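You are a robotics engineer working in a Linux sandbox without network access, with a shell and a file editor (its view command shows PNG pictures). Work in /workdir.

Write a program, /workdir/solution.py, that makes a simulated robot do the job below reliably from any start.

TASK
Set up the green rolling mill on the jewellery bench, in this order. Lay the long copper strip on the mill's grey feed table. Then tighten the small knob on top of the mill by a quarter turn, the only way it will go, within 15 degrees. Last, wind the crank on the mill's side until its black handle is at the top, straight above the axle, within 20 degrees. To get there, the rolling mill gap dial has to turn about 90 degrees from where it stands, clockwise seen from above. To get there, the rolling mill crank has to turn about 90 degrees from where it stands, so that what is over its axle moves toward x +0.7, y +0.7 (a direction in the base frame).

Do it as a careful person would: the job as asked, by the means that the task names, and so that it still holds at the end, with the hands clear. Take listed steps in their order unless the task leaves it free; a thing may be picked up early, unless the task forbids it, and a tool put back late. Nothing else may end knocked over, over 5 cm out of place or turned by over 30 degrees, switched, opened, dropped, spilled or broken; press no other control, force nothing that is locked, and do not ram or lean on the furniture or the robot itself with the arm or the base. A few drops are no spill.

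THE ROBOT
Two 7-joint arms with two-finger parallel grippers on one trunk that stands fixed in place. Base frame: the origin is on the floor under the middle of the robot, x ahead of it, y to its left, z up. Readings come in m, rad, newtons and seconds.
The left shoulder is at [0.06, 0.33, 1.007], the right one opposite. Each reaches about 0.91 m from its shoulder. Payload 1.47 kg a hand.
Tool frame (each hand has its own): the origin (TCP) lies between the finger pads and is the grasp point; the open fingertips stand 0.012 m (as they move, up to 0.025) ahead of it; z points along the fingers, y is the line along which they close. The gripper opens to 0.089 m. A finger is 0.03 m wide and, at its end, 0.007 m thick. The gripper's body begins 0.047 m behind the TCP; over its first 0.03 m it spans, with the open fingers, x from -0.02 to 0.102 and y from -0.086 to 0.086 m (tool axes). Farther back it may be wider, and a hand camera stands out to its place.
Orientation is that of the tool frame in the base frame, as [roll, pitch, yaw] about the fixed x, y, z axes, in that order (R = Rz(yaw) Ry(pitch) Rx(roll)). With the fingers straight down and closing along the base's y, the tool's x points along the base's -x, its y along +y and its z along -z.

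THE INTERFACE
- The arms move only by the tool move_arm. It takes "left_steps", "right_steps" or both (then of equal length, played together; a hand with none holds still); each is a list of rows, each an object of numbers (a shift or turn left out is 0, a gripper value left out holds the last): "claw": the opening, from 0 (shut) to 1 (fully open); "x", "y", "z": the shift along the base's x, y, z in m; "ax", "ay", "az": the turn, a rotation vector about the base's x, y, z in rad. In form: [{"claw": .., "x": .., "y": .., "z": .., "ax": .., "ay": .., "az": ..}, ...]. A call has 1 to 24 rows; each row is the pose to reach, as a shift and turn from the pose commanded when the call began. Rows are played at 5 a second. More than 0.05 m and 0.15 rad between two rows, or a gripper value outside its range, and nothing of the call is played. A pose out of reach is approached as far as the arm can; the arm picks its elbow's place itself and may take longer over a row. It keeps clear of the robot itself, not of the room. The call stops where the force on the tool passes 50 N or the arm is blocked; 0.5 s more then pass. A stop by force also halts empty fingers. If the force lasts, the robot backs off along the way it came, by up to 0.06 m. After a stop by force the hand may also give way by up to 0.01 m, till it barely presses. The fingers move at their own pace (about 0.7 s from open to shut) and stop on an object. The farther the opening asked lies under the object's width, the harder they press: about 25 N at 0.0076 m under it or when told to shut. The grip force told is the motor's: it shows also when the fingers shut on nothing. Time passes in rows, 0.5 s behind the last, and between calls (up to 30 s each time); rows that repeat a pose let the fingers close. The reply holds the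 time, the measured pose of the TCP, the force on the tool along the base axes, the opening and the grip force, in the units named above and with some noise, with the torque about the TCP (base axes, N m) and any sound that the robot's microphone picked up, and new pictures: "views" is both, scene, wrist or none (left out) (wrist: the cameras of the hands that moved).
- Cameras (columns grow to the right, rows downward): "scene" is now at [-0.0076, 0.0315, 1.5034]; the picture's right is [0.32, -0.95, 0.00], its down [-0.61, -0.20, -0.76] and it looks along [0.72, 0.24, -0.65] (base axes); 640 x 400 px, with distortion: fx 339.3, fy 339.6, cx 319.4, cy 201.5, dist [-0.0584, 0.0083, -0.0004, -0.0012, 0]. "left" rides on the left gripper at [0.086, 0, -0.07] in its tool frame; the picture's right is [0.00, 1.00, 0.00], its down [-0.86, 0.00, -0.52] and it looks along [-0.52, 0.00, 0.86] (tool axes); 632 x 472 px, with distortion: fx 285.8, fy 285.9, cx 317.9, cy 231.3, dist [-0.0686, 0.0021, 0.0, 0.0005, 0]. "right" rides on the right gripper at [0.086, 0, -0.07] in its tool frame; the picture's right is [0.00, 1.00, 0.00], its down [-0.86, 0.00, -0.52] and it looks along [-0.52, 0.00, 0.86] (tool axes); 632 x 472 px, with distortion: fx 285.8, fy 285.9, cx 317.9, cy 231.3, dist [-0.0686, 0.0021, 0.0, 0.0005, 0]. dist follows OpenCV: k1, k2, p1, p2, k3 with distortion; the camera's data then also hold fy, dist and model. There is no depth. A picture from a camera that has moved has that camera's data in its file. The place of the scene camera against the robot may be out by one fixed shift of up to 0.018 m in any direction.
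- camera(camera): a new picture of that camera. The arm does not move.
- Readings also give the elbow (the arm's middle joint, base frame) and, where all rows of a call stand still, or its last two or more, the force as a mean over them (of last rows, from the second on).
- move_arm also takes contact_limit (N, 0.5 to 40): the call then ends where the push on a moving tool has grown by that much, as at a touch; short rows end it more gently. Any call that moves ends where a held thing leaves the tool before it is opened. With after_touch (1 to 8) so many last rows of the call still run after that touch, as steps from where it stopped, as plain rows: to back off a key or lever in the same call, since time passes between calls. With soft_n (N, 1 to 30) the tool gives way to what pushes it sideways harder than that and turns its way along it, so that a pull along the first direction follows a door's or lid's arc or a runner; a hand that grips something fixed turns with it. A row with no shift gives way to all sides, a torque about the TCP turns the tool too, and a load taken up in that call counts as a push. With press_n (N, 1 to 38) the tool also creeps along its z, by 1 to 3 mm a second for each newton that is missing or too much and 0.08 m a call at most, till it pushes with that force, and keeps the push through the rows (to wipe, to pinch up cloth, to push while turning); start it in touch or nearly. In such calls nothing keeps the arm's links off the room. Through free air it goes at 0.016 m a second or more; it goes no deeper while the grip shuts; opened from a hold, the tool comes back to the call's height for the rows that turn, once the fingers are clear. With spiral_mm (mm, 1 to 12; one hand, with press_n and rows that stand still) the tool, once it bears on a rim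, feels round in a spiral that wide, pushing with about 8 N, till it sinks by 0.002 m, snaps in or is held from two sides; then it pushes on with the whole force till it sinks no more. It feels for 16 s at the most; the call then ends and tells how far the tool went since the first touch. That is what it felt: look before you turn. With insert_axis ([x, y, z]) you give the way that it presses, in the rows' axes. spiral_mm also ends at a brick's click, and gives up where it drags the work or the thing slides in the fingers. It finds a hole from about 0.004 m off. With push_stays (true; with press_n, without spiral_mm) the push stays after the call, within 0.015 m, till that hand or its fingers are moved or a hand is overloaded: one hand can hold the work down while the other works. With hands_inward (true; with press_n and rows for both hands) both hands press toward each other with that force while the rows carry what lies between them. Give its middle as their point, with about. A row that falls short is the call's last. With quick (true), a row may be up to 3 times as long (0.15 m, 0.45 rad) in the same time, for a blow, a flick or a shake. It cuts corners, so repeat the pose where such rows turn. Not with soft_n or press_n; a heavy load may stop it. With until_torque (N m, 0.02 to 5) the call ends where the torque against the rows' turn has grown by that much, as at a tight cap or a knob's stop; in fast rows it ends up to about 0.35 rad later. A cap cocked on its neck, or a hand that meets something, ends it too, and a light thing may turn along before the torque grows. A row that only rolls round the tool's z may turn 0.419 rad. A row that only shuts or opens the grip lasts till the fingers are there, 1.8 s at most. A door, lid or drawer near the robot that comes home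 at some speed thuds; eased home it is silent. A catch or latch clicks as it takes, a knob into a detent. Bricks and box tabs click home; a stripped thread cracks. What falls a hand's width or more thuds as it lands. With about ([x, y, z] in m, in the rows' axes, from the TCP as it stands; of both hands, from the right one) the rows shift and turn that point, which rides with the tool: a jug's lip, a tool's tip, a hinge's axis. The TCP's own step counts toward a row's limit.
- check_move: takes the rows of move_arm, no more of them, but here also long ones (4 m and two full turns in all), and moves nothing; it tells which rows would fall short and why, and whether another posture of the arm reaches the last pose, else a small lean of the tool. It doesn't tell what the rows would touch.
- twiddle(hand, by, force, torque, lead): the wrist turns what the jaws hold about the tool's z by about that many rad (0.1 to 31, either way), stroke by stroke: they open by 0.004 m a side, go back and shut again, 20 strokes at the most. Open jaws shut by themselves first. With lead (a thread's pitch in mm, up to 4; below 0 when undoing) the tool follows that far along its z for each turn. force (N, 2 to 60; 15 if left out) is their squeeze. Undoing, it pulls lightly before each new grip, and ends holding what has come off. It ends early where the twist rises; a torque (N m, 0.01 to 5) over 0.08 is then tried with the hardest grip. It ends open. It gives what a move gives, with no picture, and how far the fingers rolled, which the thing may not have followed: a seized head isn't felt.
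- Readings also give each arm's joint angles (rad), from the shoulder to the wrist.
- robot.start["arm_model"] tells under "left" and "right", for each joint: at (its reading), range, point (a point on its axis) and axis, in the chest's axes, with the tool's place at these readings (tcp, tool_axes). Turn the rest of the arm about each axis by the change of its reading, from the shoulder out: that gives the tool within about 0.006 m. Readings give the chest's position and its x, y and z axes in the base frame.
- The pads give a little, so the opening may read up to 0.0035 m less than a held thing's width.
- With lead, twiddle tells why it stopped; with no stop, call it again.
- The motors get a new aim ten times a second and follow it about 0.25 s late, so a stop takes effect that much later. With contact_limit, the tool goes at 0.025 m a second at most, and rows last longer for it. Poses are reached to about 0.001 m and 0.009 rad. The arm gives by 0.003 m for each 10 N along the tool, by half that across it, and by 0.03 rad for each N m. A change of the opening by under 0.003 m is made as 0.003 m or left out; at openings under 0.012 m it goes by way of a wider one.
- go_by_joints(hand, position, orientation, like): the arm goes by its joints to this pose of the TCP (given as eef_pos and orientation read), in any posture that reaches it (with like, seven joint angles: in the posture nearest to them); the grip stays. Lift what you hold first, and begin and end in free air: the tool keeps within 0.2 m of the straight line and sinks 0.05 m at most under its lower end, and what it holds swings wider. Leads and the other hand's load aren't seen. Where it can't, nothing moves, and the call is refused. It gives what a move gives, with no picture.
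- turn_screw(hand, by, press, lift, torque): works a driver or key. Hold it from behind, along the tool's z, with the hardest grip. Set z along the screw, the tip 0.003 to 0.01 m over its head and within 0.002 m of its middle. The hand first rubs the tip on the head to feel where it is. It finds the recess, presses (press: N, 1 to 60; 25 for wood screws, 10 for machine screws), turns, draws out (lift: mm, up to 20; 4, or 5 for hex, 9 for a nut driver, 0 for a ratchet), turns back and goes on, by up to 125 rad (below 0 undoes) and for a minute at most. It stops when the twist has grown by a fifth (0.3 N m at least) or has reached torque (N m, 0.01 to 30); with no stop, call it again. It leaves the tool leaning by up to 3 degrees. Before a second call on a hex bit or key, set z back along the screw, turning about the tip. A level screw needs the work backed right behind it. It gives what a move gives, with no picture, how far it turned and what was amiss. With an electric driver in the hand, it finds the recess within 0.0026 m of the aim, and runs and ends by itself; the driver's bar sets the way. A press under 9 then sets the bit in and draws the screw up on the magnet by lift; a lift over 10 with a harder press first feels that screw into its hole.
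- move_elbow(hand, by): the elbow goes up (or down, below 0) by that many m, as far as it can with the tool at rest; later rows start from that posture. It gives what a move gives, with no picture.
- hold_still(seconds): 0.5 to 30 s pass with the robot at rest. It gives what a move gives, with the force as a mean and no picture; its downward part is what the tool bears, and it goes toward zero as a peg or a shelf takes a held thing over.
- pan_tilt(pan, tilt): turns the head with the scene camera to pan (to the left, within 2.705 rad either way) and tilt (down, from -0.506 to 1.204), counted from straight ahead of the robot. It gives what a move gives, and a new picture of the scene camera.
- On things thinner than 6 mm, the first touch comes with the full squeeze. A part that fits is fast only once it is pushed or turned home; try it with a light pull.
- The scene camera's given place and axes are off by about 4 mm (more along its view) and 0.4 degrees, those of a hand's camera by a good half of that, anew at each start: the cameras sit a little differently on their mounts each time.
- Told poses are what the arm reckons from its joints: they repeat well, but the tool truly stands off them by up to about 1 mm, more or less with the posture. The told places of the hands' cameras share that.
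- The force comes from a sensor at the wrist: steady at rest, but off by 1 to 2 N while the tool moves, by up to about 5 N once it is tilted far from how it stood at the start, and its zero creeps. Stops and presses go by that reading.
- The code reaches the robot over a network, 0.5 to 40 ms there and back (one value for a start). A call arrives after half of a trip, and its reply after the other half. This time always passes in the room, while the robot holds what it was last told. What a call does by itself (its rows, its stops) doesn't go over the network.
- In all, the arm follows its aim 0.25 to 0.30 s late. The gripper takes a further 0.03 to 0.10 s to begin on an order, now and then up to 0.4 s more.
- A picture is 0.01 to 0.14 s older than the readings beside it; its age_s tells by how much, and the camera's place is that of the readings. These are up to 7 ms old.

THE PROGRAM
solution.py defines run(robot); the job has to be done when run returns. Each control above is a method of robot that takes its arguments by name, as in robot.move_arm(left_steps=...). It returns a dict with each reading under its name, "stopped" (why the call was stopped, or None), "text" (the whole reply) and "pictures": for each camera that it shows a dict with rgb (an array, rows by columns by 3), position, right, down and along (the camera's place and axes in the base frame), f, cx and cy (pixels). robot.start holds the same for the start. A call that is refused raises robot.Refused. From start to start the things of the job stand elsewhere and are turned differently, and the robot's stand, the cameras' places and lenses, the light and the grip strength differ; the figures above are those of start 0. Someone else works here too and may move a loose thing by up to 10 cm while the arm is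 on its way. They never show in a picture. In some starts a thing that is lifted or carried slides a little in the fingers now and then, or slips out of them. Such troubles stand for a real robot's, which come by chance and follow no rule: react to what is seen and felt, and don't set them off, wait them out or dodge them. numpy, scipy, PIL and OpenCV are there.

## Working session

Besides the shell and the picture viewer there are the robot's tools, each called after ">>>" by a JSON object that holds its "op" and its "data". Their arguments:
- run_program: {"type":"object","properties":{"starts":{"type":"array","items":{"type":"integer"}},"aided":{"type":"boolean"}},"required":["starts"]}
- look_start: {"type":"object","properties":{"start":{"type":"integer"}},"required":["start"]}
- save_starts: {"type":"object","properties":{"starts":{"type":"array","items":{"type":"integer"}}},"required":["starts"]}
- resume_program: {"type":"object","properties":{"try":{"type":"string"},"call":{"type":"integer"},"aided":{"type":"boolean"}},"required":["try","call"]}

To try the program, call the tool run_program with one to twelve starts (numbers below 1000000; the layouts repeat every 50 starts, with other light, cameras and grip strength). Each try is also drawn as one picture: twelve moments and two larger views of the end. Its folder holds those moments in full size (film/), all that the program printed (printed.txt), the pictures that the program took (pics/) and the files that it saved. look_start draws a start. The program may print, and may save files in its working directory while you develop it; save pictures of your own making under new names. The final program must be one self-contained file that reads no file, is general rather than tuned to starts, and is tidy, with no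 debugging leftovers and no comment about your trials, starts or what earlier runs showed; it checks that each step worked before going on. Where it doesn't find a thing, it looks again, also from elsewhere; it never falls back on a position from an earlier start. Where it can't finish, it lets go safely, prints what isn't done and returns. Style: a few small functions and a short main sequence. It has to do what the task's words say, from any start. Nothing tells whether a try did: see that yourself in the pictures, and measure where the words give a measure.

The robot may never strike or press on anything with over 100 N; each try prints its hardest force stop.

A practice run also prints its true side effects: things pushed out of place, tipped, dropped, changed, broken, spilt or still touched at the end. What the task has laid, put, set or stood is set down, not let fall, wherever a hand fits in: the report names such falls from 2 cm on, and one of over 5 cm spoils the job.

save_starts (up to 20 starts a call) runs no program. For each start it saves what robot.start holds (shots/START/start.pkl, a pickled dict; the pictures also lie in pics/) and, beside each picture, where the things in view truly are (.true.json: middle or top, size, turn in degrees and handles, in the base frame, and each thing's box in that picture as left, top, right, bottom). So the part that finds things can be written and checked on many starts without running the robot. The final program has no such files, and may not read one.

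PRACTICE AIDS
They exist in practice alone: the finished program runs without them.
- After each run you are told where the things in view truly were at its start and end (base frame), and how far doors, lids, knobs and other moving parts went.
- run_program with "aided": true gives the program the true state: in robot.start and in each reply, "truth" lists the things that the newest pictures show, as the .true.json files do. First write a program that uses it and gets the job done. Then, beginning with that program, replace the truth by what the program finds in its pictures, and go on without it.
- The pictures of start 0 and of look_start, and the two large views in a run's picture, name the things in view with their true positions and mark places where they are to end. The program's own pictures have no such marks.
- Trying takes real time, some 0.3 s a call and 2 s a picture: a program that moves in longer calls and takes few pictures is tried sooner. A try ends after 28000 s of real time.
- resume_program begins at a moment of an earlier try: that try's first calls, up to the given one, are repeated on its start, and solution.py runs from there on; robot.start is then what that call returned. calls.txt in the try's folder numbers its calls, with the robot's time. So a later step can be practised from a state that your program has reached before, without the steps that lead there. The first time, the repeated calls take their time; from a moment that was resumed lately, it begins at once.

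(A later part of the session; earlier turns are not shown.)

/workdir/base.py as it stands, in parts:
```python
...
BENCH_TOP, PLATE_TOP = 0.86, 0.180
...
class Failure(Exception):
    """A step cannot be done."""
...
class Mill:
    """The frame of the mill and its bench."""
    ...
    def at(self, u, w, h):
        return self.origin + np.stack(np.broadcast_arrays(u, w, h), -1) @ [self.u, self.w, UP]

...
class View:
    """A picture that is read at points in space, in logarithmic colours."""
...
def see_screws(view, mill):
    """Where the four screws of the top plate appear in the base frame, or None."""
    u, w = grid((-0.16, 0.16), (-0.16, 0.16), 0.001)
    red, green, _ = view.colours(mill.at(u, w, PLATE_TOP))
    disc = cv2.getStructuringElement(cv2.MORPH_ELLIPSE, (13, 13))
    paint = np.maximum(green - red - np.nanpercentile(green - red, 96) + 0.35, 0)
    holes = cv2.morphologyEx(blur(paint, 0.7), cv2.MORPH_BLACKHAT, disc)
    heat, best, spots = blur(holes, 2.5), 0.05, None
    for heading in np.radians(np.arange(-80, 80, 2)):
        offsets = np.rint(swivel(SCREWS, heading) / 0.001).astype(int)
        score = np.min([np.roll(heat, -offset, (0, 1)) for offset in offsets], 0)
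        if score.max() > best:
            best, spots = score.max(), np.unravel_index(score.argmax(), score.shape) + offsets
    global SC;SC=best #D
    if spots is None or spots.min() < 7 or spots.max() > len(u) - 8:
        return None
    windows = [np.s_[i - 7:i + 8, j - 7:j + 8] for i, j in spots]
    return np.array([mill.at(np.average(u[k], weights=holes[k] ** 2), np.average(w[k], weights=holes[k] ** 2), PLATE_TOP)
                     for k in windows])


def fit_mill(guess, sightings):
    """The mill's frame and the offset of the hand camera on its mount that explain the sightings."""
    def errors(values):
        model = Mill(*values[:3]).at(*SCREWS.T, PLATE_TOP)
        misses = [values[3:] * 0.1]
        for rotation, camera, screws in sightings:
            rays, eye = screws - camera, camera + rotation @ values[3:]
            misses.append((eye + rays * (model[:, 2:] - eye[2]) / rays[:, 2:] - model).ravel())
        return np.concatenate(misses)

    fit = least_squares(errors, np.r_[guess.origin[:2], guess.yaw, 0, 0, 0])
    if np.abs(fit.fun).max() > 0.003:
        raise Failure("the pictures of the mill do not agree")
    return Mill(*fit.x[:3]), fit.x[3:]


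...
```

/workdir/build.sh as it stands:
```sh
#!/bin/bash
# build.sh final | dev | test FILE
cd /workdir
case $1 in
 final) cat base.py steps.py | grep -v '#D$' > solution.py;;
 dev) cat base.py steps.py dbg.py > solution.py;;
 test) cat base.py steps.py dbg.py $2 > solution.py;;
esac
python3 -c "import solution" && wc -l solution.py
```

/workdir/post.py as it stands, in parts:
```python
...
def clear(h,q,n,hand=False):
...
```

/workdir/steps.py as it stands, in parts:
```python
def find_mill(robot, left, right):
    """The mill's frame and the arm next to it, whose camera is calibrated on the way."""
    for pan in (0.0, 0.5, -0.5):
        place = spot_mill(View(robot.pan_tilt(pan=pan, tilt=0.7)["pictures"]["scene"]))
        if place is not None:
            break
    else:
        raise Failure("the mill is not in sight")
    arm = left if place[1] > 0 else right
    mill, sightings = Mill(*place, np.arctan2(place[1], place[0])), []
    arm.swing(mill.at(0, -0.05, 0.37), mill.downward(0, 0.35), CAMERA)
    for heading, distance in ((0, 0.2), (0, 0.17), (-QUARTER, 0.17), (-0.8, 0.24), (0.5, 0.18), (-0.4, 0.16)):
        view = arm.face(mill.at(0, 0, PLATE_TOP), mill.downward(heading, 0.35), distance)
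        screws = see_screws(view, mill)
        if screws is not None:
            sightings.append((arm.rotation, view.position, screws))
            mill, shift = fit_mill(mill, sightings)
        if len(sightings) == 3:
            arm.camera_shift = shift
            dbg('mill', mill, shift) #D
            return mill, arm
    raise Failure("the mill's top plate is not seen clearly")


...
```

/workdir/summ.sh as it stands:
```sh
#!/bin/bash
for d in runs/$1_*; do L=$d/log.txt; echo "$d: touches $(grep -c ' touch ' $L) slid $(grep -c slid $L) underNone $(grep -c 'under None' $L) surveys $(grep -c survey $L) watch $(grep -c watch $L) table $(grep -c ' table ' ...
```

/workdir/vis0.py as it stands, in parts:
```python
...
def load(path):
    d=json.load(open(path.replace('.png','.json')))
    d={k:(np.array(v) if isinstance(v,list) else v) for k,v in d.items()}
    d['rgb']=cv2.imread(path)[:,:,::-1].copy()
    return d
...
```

>>> {"op": "run_program", "data": {"starts": [67,71,52,161,53,162,131,156], "aided": true}}

```text
start 67: the program ran to its end; ended at 304 s after 186 calls; force stops 0; side effects: none; picture: runs/036_start67/film.png
truly, at the start (base frame, m): copper strip middle [0.605, 0.113, 0.861], turned -85.0 degrees; rolling mill feed table top [0.544, -0.32, 0.945], turned -90.0 degrees; rolling mill gap dial middle [0.61, -0.32, 1.047], turned to 0.0 degrees (shut 0.0, open 210.0); rolling mill crank middle [0.579, -0.457, 0.922], turned to 90.0 degrees (shut 0.0, open 360.0)
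truly, at the end (base frame, m): copper strip middle [0.543, -0.319, 0.946], turned -91.0 degrees; rolling mill feed table top [0.544, -0.32, 0.945], turned -90.0 degrees; rolling mill gap dial middle [0.61, -0.32, 1.047], turned to 90.2 degrees (shut 0.0, open 210.0); rolling mill crank middle [0.609, -0.457, 0.953], turned to 178.7 degrees (shut 0.0, open 360.0)
truly, parts that move: rolling mill gap dial turns from 0 (shut) to 210 (open) degrees: 0 at the start, 0 to 90.2 on the way, 90.2 at the end; rolling mill crank turns from 0 (shut) to 360 (open) degrees: 90 at the start, 89.9 to 178.7 on the way, 178.7 at the end; upper roller bearings slides from 0 (shut) to 1 (open) mm: -0.2 at the start, -0.2 to 0.1 on the way, 0.1 at the end; upper mill roller turns from 0 (shut) to 360 (open) degrees: 30 at the start, 30 to 59.6 on the way, 59.6 at the end; lower mill roller turns from 0 (shut) to 360 (open) degrees: -30 at the start, -59.6 to -30 on the way, -59.6 at the end; nylon jaw pliers jaw turns from 0 (shut) to 24 (open) degrees: 0 at the start, 0 to 0 on the way, 0 at the end; bangle drawer slides from 0 (shut) to 332 (open) mm: 0 at the start, 0 to 0 on the way, 0 at the end; work lamp switch slides from 0 (shut) to 2 (open) mm: -0 at the start, -0 to -0 on the way, -0 at the end
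DONE

start 71: the program ran to its end; ended at 236 s after 147 calls; force stops 0; side effects: none; picture: runs/036_start71/film.png
truly, at the start (base frame, m): copper strip middle [0.26, 0.652, 0.861], turned 130.0 degrees; rolling mill feed table top [0.611, 0.229, 0.945], turned -45.0 degrees; rolling mill gap dial middle [0.658, 0.276, 1.047], turned to 0.0 degrees (shut 0.0, open 210.0); rolling mill crank middle [0.733, 0.157, 0.922], turned to 90.0 degrees (shut 0.0, open 360.0)
truly, at the end (base frame, m): copper strip middle [0.609, 0.226, 0.946], turned 138.0 degrees; rolling mill feed table top [0.611, 0.229, 0.945], turned -45.0 degrees; rolling mill gap dial middle [0.658, 0.276, 1.047], turned to 90.7 degrees (shut 0.0, open 210.0); rolling mill crank middle [0.754, 0.178, 0.953], turned to 178.6 degrees (shut 0.0, open 360.0); thread tension dial middle [0.206, -0.843, 0.998], turned to 90.0 degrees (shut 0.0, open 180.0); sewing machine start button middle [0.21, -0.847, 0.95], slid to -0.0 (shut 0.0, open 0.002); steel bench block middle [0.382, 0.707, 0.875], turned -45.0 degrees; nylon jaw pliers middle [0.428, 0.449, 0.865], turned 57.0 degrees
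truly, parts that move: rolling mill gap dial turns from 0 (shut) to 210 (open) degrees: 0 at the start, 0 to 90.7 on the way, 90.7 at the end; rolling mill crank turns from 0 (shut) to 360 (open) degrees: 90 at the start, 90 to 178.6 on the way, 178.6 at the end; upper roller bearings slides from 0 (shut) to 1 (open) mm: -0.2 at the start, -0.2 to 0.1 on the way, 0.1 at the end; upper mill roller turns from 0 (shut) to 360 (open) degrees: 30 at the start, 30 to 59.5 on the way, 59.5 at the end; lower mill roller turns from 0 (shut) to 360 (open) degrees: -30 at the start, -59.5 to -30 on the way, -59.5 at the end; nylon jaw pliers jaw turns from 0 (shut) to 24 (open) degrees: 0 at the start, 0 to 0 on the way, 0 at the end; bangle drawer slides from 0 (shut) to 332 (open) mm: 0 at the start, 0 to 0 on the way, 0 at the end; work lamp switch slides from 0 (shut) to 2 (open) mm: -0 at the start, -0 to -0 on the way, -0 at the end
DONE

start 52: the program ran to its end; ended at 243 s after 154 calls; force stops 0; side effects: none; picture: runs/036_start52/film.png
truly, at the start (base frame, m): copper strip middle [0.256, 0.523, 0.861], turned -2.0 degrees; rolling mill feed table top [0.611, 0.229, 0.945], turned -45.0 degrees; rolling mill gap dial middle [0.658, 0.276, 1.047], turned to 0.0 degrees (shut 0.0, open 210.0); rolling mill crank middle [0.733, 0.157, 0.922], turned to 90.0 degrees (shut 0.0, open 360.0)
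truly, at the end (base frame, m): copper strip middle [0.61, 0.226, 0.946], turned -43.0 degrees; rolling mill feed table top [0.611, 0.229, 0.945], turned -45.0 degrees; rolling mill gap dial middle [0.658, 0.276, 1.047], turned to 93.1 degrees (shut 0.0, open 210.0); rolling mill crank middle [0.755, 0.179, 0.953], turned to 180.2 degrees (shut 0.0, open 360.0); thread tension dial middle [0.206, -0.843, 0.998], turned to 90.0 degrees (shut 0.0, open 180.0); sewing machine start button middle [0.21, -0.847, 0.95], slid to -0.0 (shut 0.0, open 0.002); steel bench block middle [0.382, 0.707, 0.875], turned -45.0 degrees; nylon jaw pliers middle [0.428, 0.449, 0.865], turned 57.0 degrees
truly, parts that move: rolling mill gap dial turns from 0 (shut) to 210 (open) degrees: 0 at the start, 0 to 93.1 on the way, 93.1 at the end; rolling mill crank turns from 0 (shut) to 360 (open) degrees: 90 at the start, 89.6 to 180.2 on the way, 180.2 at the end; upper roller bearings slides from 0 (shut) to 1 (open) mm: -0.2 at the start, -0.2 to 0.1 on the way, 0.1 at the end; upper mill roller turns from 0 (shut) to 360 (open) degrees: 30 at the start, 29.9 to 60.1 on the way, 60.1 at the end; lower mill roller turns from 0 (shut) to 360 (open) degrees: -30 at the start, -60.1 to -29.9 on the way, -60.1 at the end; nylon jaw pliers jaw turns from 0 (shut) to 24 (open) degrees: 0 at the start, 0 to 0 on the way, 0 at the end; bangle drawer slides from 0 (shut) to 332 (open) mm: 0 at the start, 0 to 0 on the way, 0 at the end; coil winder crank turns from 0 (shut) to 360 (open) degrees: -0 at the start, -0 to -0 on the way, -0 at the end
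DONE

start 161: the program ran to its end; ended at 238 s after 147 calls; force stops 0; side effects: none; picture: runs/036_start161/film.png
truly, at the start (base frame, m): copper strip middle [0.279, 0.639, 0.861], turned -95.0 degrees; rolling mill feed table top [0.646, 0.264, 0.945], turned -45.0 degrees; rolling mill gap dial middle [0.693, 0.311, 1.047], turned to 0.0 degrees (shut 0.0, open 210.0); rolling mill crank middle [0.768, 0.192, 0.922], turned to 90.0 degrees (shut 0.0, open 360.0)
truly, at the end (base frame, m): copper strip middle [0.644, 0.262, 0.946], turned -45.0 degrees; rolling mill feed table top [0.646, 0.264, 0.945], turned -45.0 degrees; rolling mill gap dial middle [0.693, 0.311, 1.047], turned to 90.0 degrees (shut 0.0, open 210.0); rolling mill crank middle [0.789, 0.213, 0.953], turned to 178.0 degrees (shut 0.0, open 360.0); thread tension dial middle [0.241, -0.807, 0.998], turned to 90.0 degrees (shut 0.0, open 180.0); sewing machine start button middle [0.246, -0.811, 0.95], slid to -0.0 (shut 0.0, open 0.002)
truly, parts that move: rolling mill gap dial turns from 0 (shut) to 210 (open) degrees: 0 at the start, 0 to 90 on the way, 90 at the end; rolling mill crank turns from 0 (shut) to 360 (open) degrees: 90 at the start, 90 to 178 on the way, 178 at the end; upper roller bearings slides from 0 (shut) to 1 (open) mm: -0.2 at the start, -0.2 to 0.1 on the way, 0.1 at the end; upper mill roller turns from 0 (shut) to 360 (open) degrees: 30 at the start, 30 to 59.3 on the way, 59.3 at the end; lower mill roller turns from 0 (shut) to 360 (open) degrees: -30 at the start, -59.3 to -30 on the way, -59.3 at the end; nylon jaw pliers jaw turns from 0 (shut) to 24 (open) degrees: 0 at the start, 0 to 0 on the way, 0 at the end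; work lamp switch slides from 0 (shut) to 2 (open) mm: -0 at the start, -0 to -0 on the way, -0 at the end; bangle drawer slides from 0 (shut) to 332 (open) mm: 0 at the start, 0 to 0 on the way, 0 at the end
DONE

start 53: the program ran to its end; ended at 243 s after 150 calls; force stops 0; side effects: none; picture: runs/036_start53/film.png
truly, at the start (base frame, m): copper strip middle [0.693, 0.124, 0.861], turned 81.0 degrees; rolling mill feed table top [0.594, -0.27, 0.945], turned -90.0 degrees; rolling mill gap dial middle [0.66, -0.27, 1.047], turned to 0.0 degrees (shut 0.0, open 210.0); rolling mill crank middle [0.629, -0.407, 0.922], turned to 90.0 degrees (shut 0.0, open 360.0)
truly, at the end (base frame, m): copper strip middle [0.593, -0.268, 0.946], turned 94.0 degrees; rolling mill feed table top [0.594, -0.27, 0.945], turned -90.0 degrees; rolling mill gap dial middle [0.66, -0.27, 1.047], turned to 88.3 degrees (shut 0.0, open 210.0); rolling mill crank middle [0.659, -0.407, 0.953], turned to 179.1 degrees (shut 0.0, open 360.0)
truly, parts that move: rolling mill gap dial turns from 0 (shut) to 210 (open) degrees: 0 at the start, 0 to 88.3 on the way, 88.3 at the end; rolling mill crank turns from 0 (shut) to 360 (open) degrees: 90 at the start, 89.9 to 179.1 on the way, 179.1 at the end; upper roller bearings slides from 0 (shut) to 1 (open) mm: -0.2 at the start, -0.2 to 0.1 on the way, 0.1 at the end; upper mill roller turns from 0 (shut) to 360 (open) degrees: 30 at the start, 30 to 59.7 on the way, 59.7 at the end; lower mill roller turns from 0 (shut) to 360 (open) degrees: -30 at the start, -59.7 to -30 on the way, -59.7 at the end; nylon jaw pliers jaw turns from 0 (shut) to 24 (open) degrees: 0 at the start, 0 to 0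 on the way, 0 at the end; bangle drawer slides from 0 (shut) to 332 (open) mm: 0 at the start, 0 to 0 on the way, 0 at the end; work lamp switch slides from 0 (shut) to 2 (open) mm: -0 at the start, -0 to -0 on the way, -0 at the end
DONE

start 162: the program ran to its end; ended at 212 s after 137 calls; force stops 0; side effects: none; picture: runs/036_start162/film.png
truly, at the start (base frame, m): copper strip middle [0.546, 0.216, 0.861], turned -106.0 degrees; rolling mill feed table top [0.544, -0.32, 0.945], turned -90.0 degrees; rolling mill gap dial middle [0.61, -0.32, 1.047], turned to 0.0 degrees (shut 0.0, open 210.0); rolling mill crank middle [0.579, -0.457, 0.922], turned to 90.0 degrees (shut 0.0, open 360.0)
truly, at the end (base frame, m): copper strip middle [0.542, -0.32, 0.946], turned -89.0 degrees; rolling mill feed table top [0.544, -0.32, 0.945], turned -90.0 degrees; rolling mill gap dial middle [0.61, -0.32, 1.047], turned to 90.3 degrees (shut 0.0, open 210.0); rolling mill crank middle [0.61, -0.457, 0.953], turned to 179.2 degrees (shut 0.0, open 360.0)
truly, parts that move: rolling mill gap dial turns from 0 (shut) to 210 (open) degrees: 0 at the start, 0 to 90.3 on the way, 90.3 at the end; rolling mill crank turns from 0 (shut) to 360 (open) degrees: 90 at the start, 89.9 to 179.2 on the way, 179.2 at the end; upper roller bearings slides from 0 (shut) to 1 (open) mm: -0.2 at the start, -0.2 to 0.1 on the way, 0.1 at the end; upper mill roller turns from 0 (shut) to 360 (open) degrees: 30 at the start, 30 to 59.7 on the way, 59.7 at the end; lower mill roller turns from 0 (shut) to 360 (open) degrees: -30 at the start, -59.7 to -30 on the way, -59.7 at the end; nylon jaw pliers jaw turns from 0 (shut) to 24 (open) degrees: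 0 at the start, 0 to 0 on the way, 0 at the end; bangle drawer slides from 0 (shut) to 332 (open) mm: 0 at the start, 0 to 0 on the way, 0 at the end; work lamp switch slides from 0 (shut) to 2 (open) mm: -0 at the start, -0 to -0 on the way, -0 at the end
DONE

start 131: the program ran to its end; ended at 233 s after 143 calls; force stops 0; side effects: none; picture: runs/036_start131/film.png
truly, at the start (base frame, m): copper strip middle [0.304, 0.621, 0.861], turned -117.0 degrees; rolling mill feed table top [0.611, 0.229, 0.945], turned -45.0 degrees; rolling mill gap dial middle [0.658, 0.276, 1.047], turned to 0.0 degrees (shut 0.0, open 210.0); rolling mill crank middle [0.733, 0.157, 0.922], turned to 90.0 degrees (shut 0.0, open 360.0)
truly, at the end (base frame, m): copper strip middle [0.609, 0.226, 0.946], turned -42.0 degrees; rolling mill feed table top [0.611, 0.229, 0.945], turned -45.0 degrees; rolling mill gap dial middle [0.658, 0.276, 1.047], turned to 90.2 degrees (shut 0.0, open 210.0); rolling mill crank middle [0.754, 0.178, 0.953], turned to 178.2 degrees (shut 0.0, open 360.0); thread tension dial middle [0.206, -0.843, 0.998], turned to 90.0 degrees (shut 0.0, open 180.0); sewing machine start button middle [0.21, -0.847, 0.95], slid to -0.0 (shut 0.0, open 0.002); steel bench block middle [0.382, 0.707, 0.875], turned -45.0 degrees; nylon jaw pliers middle [0.428, 0.449, 0.865], turned 57.0 degrees
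truly, parts that move: rolling mill gap dial turns from 0 (shut) to 210 (open) degrees: 0 at the start, 0 to 90.2 on the way, 90.2 at the end; rolling mill crank turns from 0 (shut) to 360 (open) degrees: 90 at the start, 89.9 to 178.2 on the way, 178.2 at the end; upper mill roller turns from 0 (shut) to 360 (open) degrees: 30 at the start, 30 to 59.4 on the way, 59.4 at the end; lower mill roller turns from 0 (shut) to 360 (open) degrees: -30 at the start, -59.4 to -30 on the way, -59.4 at the end; nylon jaw pliers jaw turns from 0 (shut) to 24 (open) degrees: 0 at the start, 0 to 0 on the way, 0 at the end; bangle drawer slides from 0 (shut) to 332 (open) mm: 0 at the start, 0 to 0 on the way, 0 at the end; work lamp switch slides from 0 (shut) to 2 (open) mm: -0 at the start, -0 to -0 on the way, -0 at the end; coil winder crank turns from 0 (shut) to 360 (open) degrees: -0 at the start, -0 to -0 on the way, -0 at the end
DONE

start 156: the program ran to its end; ended at 233 s after 148 calls; force stops 0; side effects: none; picture: runs/036_start156/film.png
truly, at the start (base frame, m): copper strip middle [0.348, 0.725, 0.861], turned -59.0 degrees; rolling mill feed table top [0.682, 0.229, 0.945], turned -45.0 degrees; rolling mill gap dial middle [0.728, 0.276, 1.047], turned to 0.0 degrees (shut 0.0, open 210.0); rolling mill crank middle [0.804, 0.157, 0.922], turned to 90.0 degrees (shut 0.0, open 360.0)
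truly, at the end (base frame, m): copper strip middle [0.679, 0.226, 0.946], turned -46.0 degrees; rolling mill feed table top [0.682, 0.229, 0.945], turned -45.0 degrees; rolling mill gap dial middle [0.728, 0.276, 1.047], turned to 90.3 degrees (shut 0.0, open 210.0); rolling mill crank middle [0.824, 0.177, 0.953], turned to 176.3 degrees (shut 0.0, open 360.0); thread tension dial middle [0.277, -0.843, 0.998], turned to 90.0 degrees (shut 0.0, open 180.0); sewing machine start button middle [0.281, -0.847, 0.95], slid to -0.0 (shut 0.0, open 0.002)
truly, parts that move: rolling mill gap dial turns from 0 (shut) to 210 (open) degrees: 0 at the start, 0 to 90.3 on the way, 90.3 at the end; rolling mill crank turns from 0 (shut) to 360 (open) degrees: 90 at the start, 89.9 to 176.3 on the way, 176.3 at the end; upper roller bearings slides from 0 (shut) to 1 (open) mm: -0.2 at the start, -0.2 to 0.1 on the way, 0.1 at the end; upper mill roller turns from 0 (shut) to 360 (open) degrees: 30 at the start, 30 to 58.8 on the way, 58.8 at the end; lower mill roller turns from 0 (shut) to 360 (open) degrees: -30 at the start, -58.8 to -30 on the way, -58.8 at the end; nylon jaw pliers jaw turns from 0 (shut) to 24 (open) degrees: 0 at the start, 0 to 0 on the way, 0 at the end; bangle drawer slides from 0 (shut) to 332 (open) mm: 0 at the start, 0 to 0 on the way, 0 at the end; work lamp switch slides from 0 (shut) to 2 (open) mm: -0 at the start, -0 to -0 on the way, -0 at the end
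DONE
```

```bash
cd /workdir && ./summ.sh 036; cp base.py base_v3.py; cp steps.py steps_v3.py; ./build.sh final; grep -nE "dbg|SC\b|traceback|truth|open\(|#D|PALEST" solution.py; python3 -m pyflakes solution.py 2>&1 | head; awk 'length>120' solution.py; grep -n "#" solution.py
```

```text
runs/036_start131: touches 6 slid 5 underNone 2 surveys 1 watch 1 table 5 ridge 2 crank 2 stop 0 sound 0 mishap 0 dock (333 -127 2) w   0.0011
runs/036_start156: touches 6 slid 6 underNone 0 surveys 1 watch 1 table 5 ridge 2 crank 2 stop 0 sound 0 mishap 0 dock (325 -131 0) w   0.0011
runs/036_start161: touches 6 slid 5 underNone 0 surveys 1 watch 1 table 5 ridge 2 crank 2 stop 0 sound 0 mishap 0 dock (331 -127 0) w   0.0011
runs/036_start162: touches 5 slid 5 underNone 0 surveys 1 watch 1 table 5 ridge 2 crank 2 stop 0 sound 0 mishap 0 dock (329 -129 2) w   0.0012
runs/036_start52: touches 8 slid 5 underNone 6 surveys 1 watch 1 table 5 ridge 2 crank 2 stop 0 sound 0 mishap 0 dock (334 -129 2) w   0.0011
runs/036_start53: touches 7 slid 4 underNone 5 surveys 1 watch 1 table 5 ridge 2 crank 2 stop 0 sound 0 mishap 0 dock (342 -128 4) w   0.0011
runs/036_start67: touches 8 slid 7 underNone 2 surveys 2 watch 2 table 7 ridge 2 crank 2 stop 0 sound 0 mishap 0 dock (333 -128 0) w   0.0013
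runs/036_start71: touches 6 slid 5 underNone 0 surveys 1 watch 1 table 5 ridge 2 crank 2 stop 0 sound 0 mishap 0 dock (335 -128 4) w   0.0012
671 solution.py
python3.13: No module named pyflakes
    return np.array([mill.at(np.average(u[k], weights=holes[k] ** 2), np.average(w[k], weights=holes[k] ** 2), PLATE_TOP)
18:# The hand, in its tool frame: camera, line of sight, middle and corner of the fingertips.
24:# The shapes of the bench, the mill and the strip.
34:# An upright hand needs ELBOW_ROOM beside the mill; nearer to it the hand works at a SLANT.
36:# The strip is pinched from the side when its middle is only INSIDE within the bench's edge.
280:    # Over-exposed wood looks too pale, wood in the shade a little too deep.
```

View /workdir/runs/036_start67/film.png

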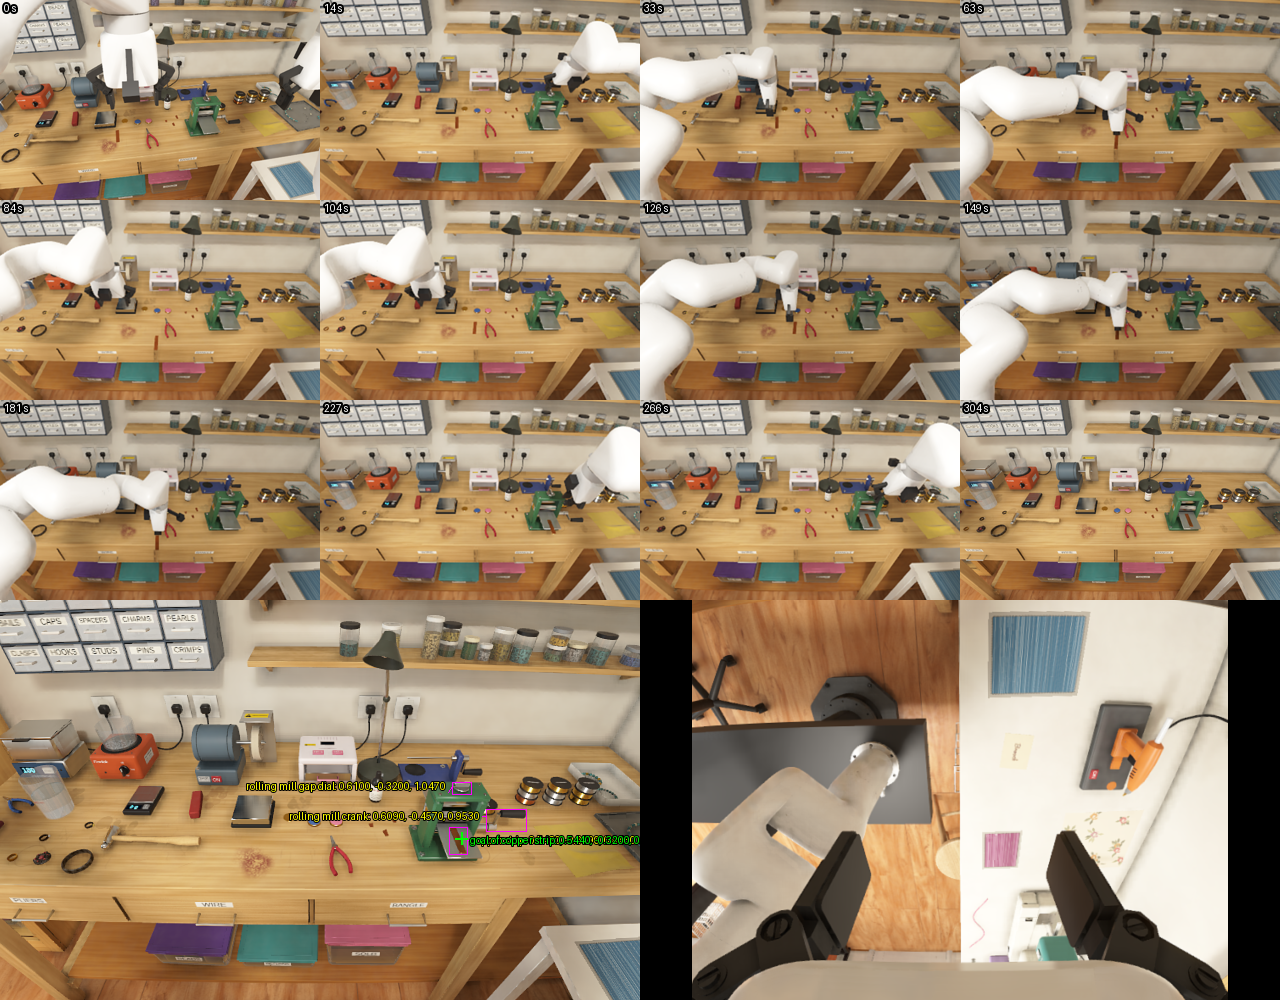

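```bash
cd /workdir && python3 - <<'E'
b=open('base.py').read()
old=b[b.index('    windows = [np.s_'):b.index('def fit_mill(')]
new='''    windows = [np.s_[i - 7:i + 8, j - 7:j + 8] for i, j in spots]
    middles = [[np.average(axis[k], weights=holes[k] ** 2) for k in windows] for axis in (u, w)]
    return mill.at(*middles, PLATE_TOP)


'''
b=b.replace(old,new)
b=b.replace('''    """The mill's frame and the offset of the hand camera on its mount that explain the sightings."""
''','''    """The mill's frame and the hand camera's offset that best explain the sightings, and the largest miss."""
''')
b=b.replace('''    if np.abs(fit.fun).max() > 0.003:
        raise Failure("the pictures of the mill do not agree")
    return Mill(*fit.x[:3]), fit.x[3:]
''','''    return Mill(*fit.x[:3]), fit.x[3:], np.abs(fit.fun).max()
''')
open('base.py','w').write(b)
s=open('steps.py').read()
s=s.replace('''            mill, shift = fit_mill(mill, sightings)
''','''            mill, shift, miss = fit_mill(mill, sightings)
            if miss > 0.003:
                sightings.clear()
''')
open('steps.py','w').write(s)
E
./build.sh final && python3 - <<'E'
import ast,builtins,sys
sys.path.insert(0,'/workdir')
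import solution as S, numpy as np, glob
from vis0 import load
t=ast.parse(open('/workdir/solution.py').read())
used={n.id for n in ast.walk(t) if isinstance(n,ast.Name) and isinstance(n.ctx,ast.Load)}
bound={n.id for n in ast.walk(t) if isinstance(n,ast.Name) and isinstance(n.ctx,ast.Store)}|{a.arg for a in ast.walk(t) if isinstance(a,ast.arg)}
print('undefined',used-bound-set(dir(S))-set(dir(builtins)),'unused',[n for n in dir(S) if not n.startswith('_') and n not in used])
m=S.Mill(0.61,-0.32,0);v=S.View(load('/workdir/runs/030_start67/pics/007_right.png'));s=S.see_screws(v,m);print(s.round(4),S.fit_mill(m,[(np.eye(3),v.position,s)])[2])
E
grep -nE "dbg|SC\b|traceback|truth|open\(|#D" solution.py; sed -n '/^def find_mill/,/^def approach/p;/^def run/,$p' solution.py
```

```text
671 solution.py
undefined {'cost', 'errors', 'trouble'} unused ['run']
[[ 0.632  -0.2701  1.04  ]
 [ 0.5957 -0.2702  1.04  ]
 [ 0.5959 -0.3725  1.04  ]
 [ 0.6319 -0.3725  1.04  ]] 8.378616310877884e-05
def find_mill(robot, left, right):
    """The mill's frame and the arm next to it, whose camera is calibrated on the way."""
    for pan in (0.0, 0.5, -0.5):
        place = spot_mill(View(robot.pan_tilt(pan=pan, tilt=0.7)["pictures"]["scene"]))
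        if place is not None:
            break
    else:
        raise Failure("the mill is not in sight")
    arm = left if place[1] > 0 else right
    mill, sightings = Mill(*place, np.arctan2(place[1], place[0])), []
    arm.swing(mill.at(0, -0.05, 0.37), mill.downward(0, 0.35), CAMERA)
    for heading, distance in ((0, 0.2), (0, 0.17), (-QUARTER, 0.17), (-0.8, 0.24), (0.5, 0.18), (-0.4, 0.16)):
        view = arm.face(mill.at(0, 0, PLATE_TOP), mill.downward(heading, 0.35), distance)
        screws = see_screws(view, mill)
        if screws is not None:
            sightings.append((arm.rotation, view.position, screws))
            mill, shift, miss = fit_mill(mill, sightings)
            if miss > 0.003:
                sightings.clear()
        if len(sightings) == 3:
            arm.camera_shift = shift
            return mill, arm
    raise Failure("the mill's top plate is not seen clearly")


def approach(arm, mill):
def run(robot):
    left, right = Arm(robot, "left"), Arm(robot, "right")
    arms = sorted((left, right), key=lambda arm: -arm.sign * arm.position[1])
    to_do = ["laying the strip", "tightening the dial", "winding the crank", "checking the strip"]
    try:
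        for arm in arms:
            arm.park()
        mill, near = find_mill(robot, left, right)
        persist(arms, lay_strip, near, mill, left, right)
        to_do.pop(0)
        persist(arms, turn_dial, near, mill, dial_heading(near, mill) - QUARTER)
        to_do.pop(0)
        persist(arms, wind_crank, near, mill)
        to_do.pop(0)
        persist(arms, lay_strip, near, mill, left, right)
    except (Failure, robot.Refused) as trouble:
        print(f"Not done: {', '.join(to_do)} ({trouble})")
    let_go(arms)
```

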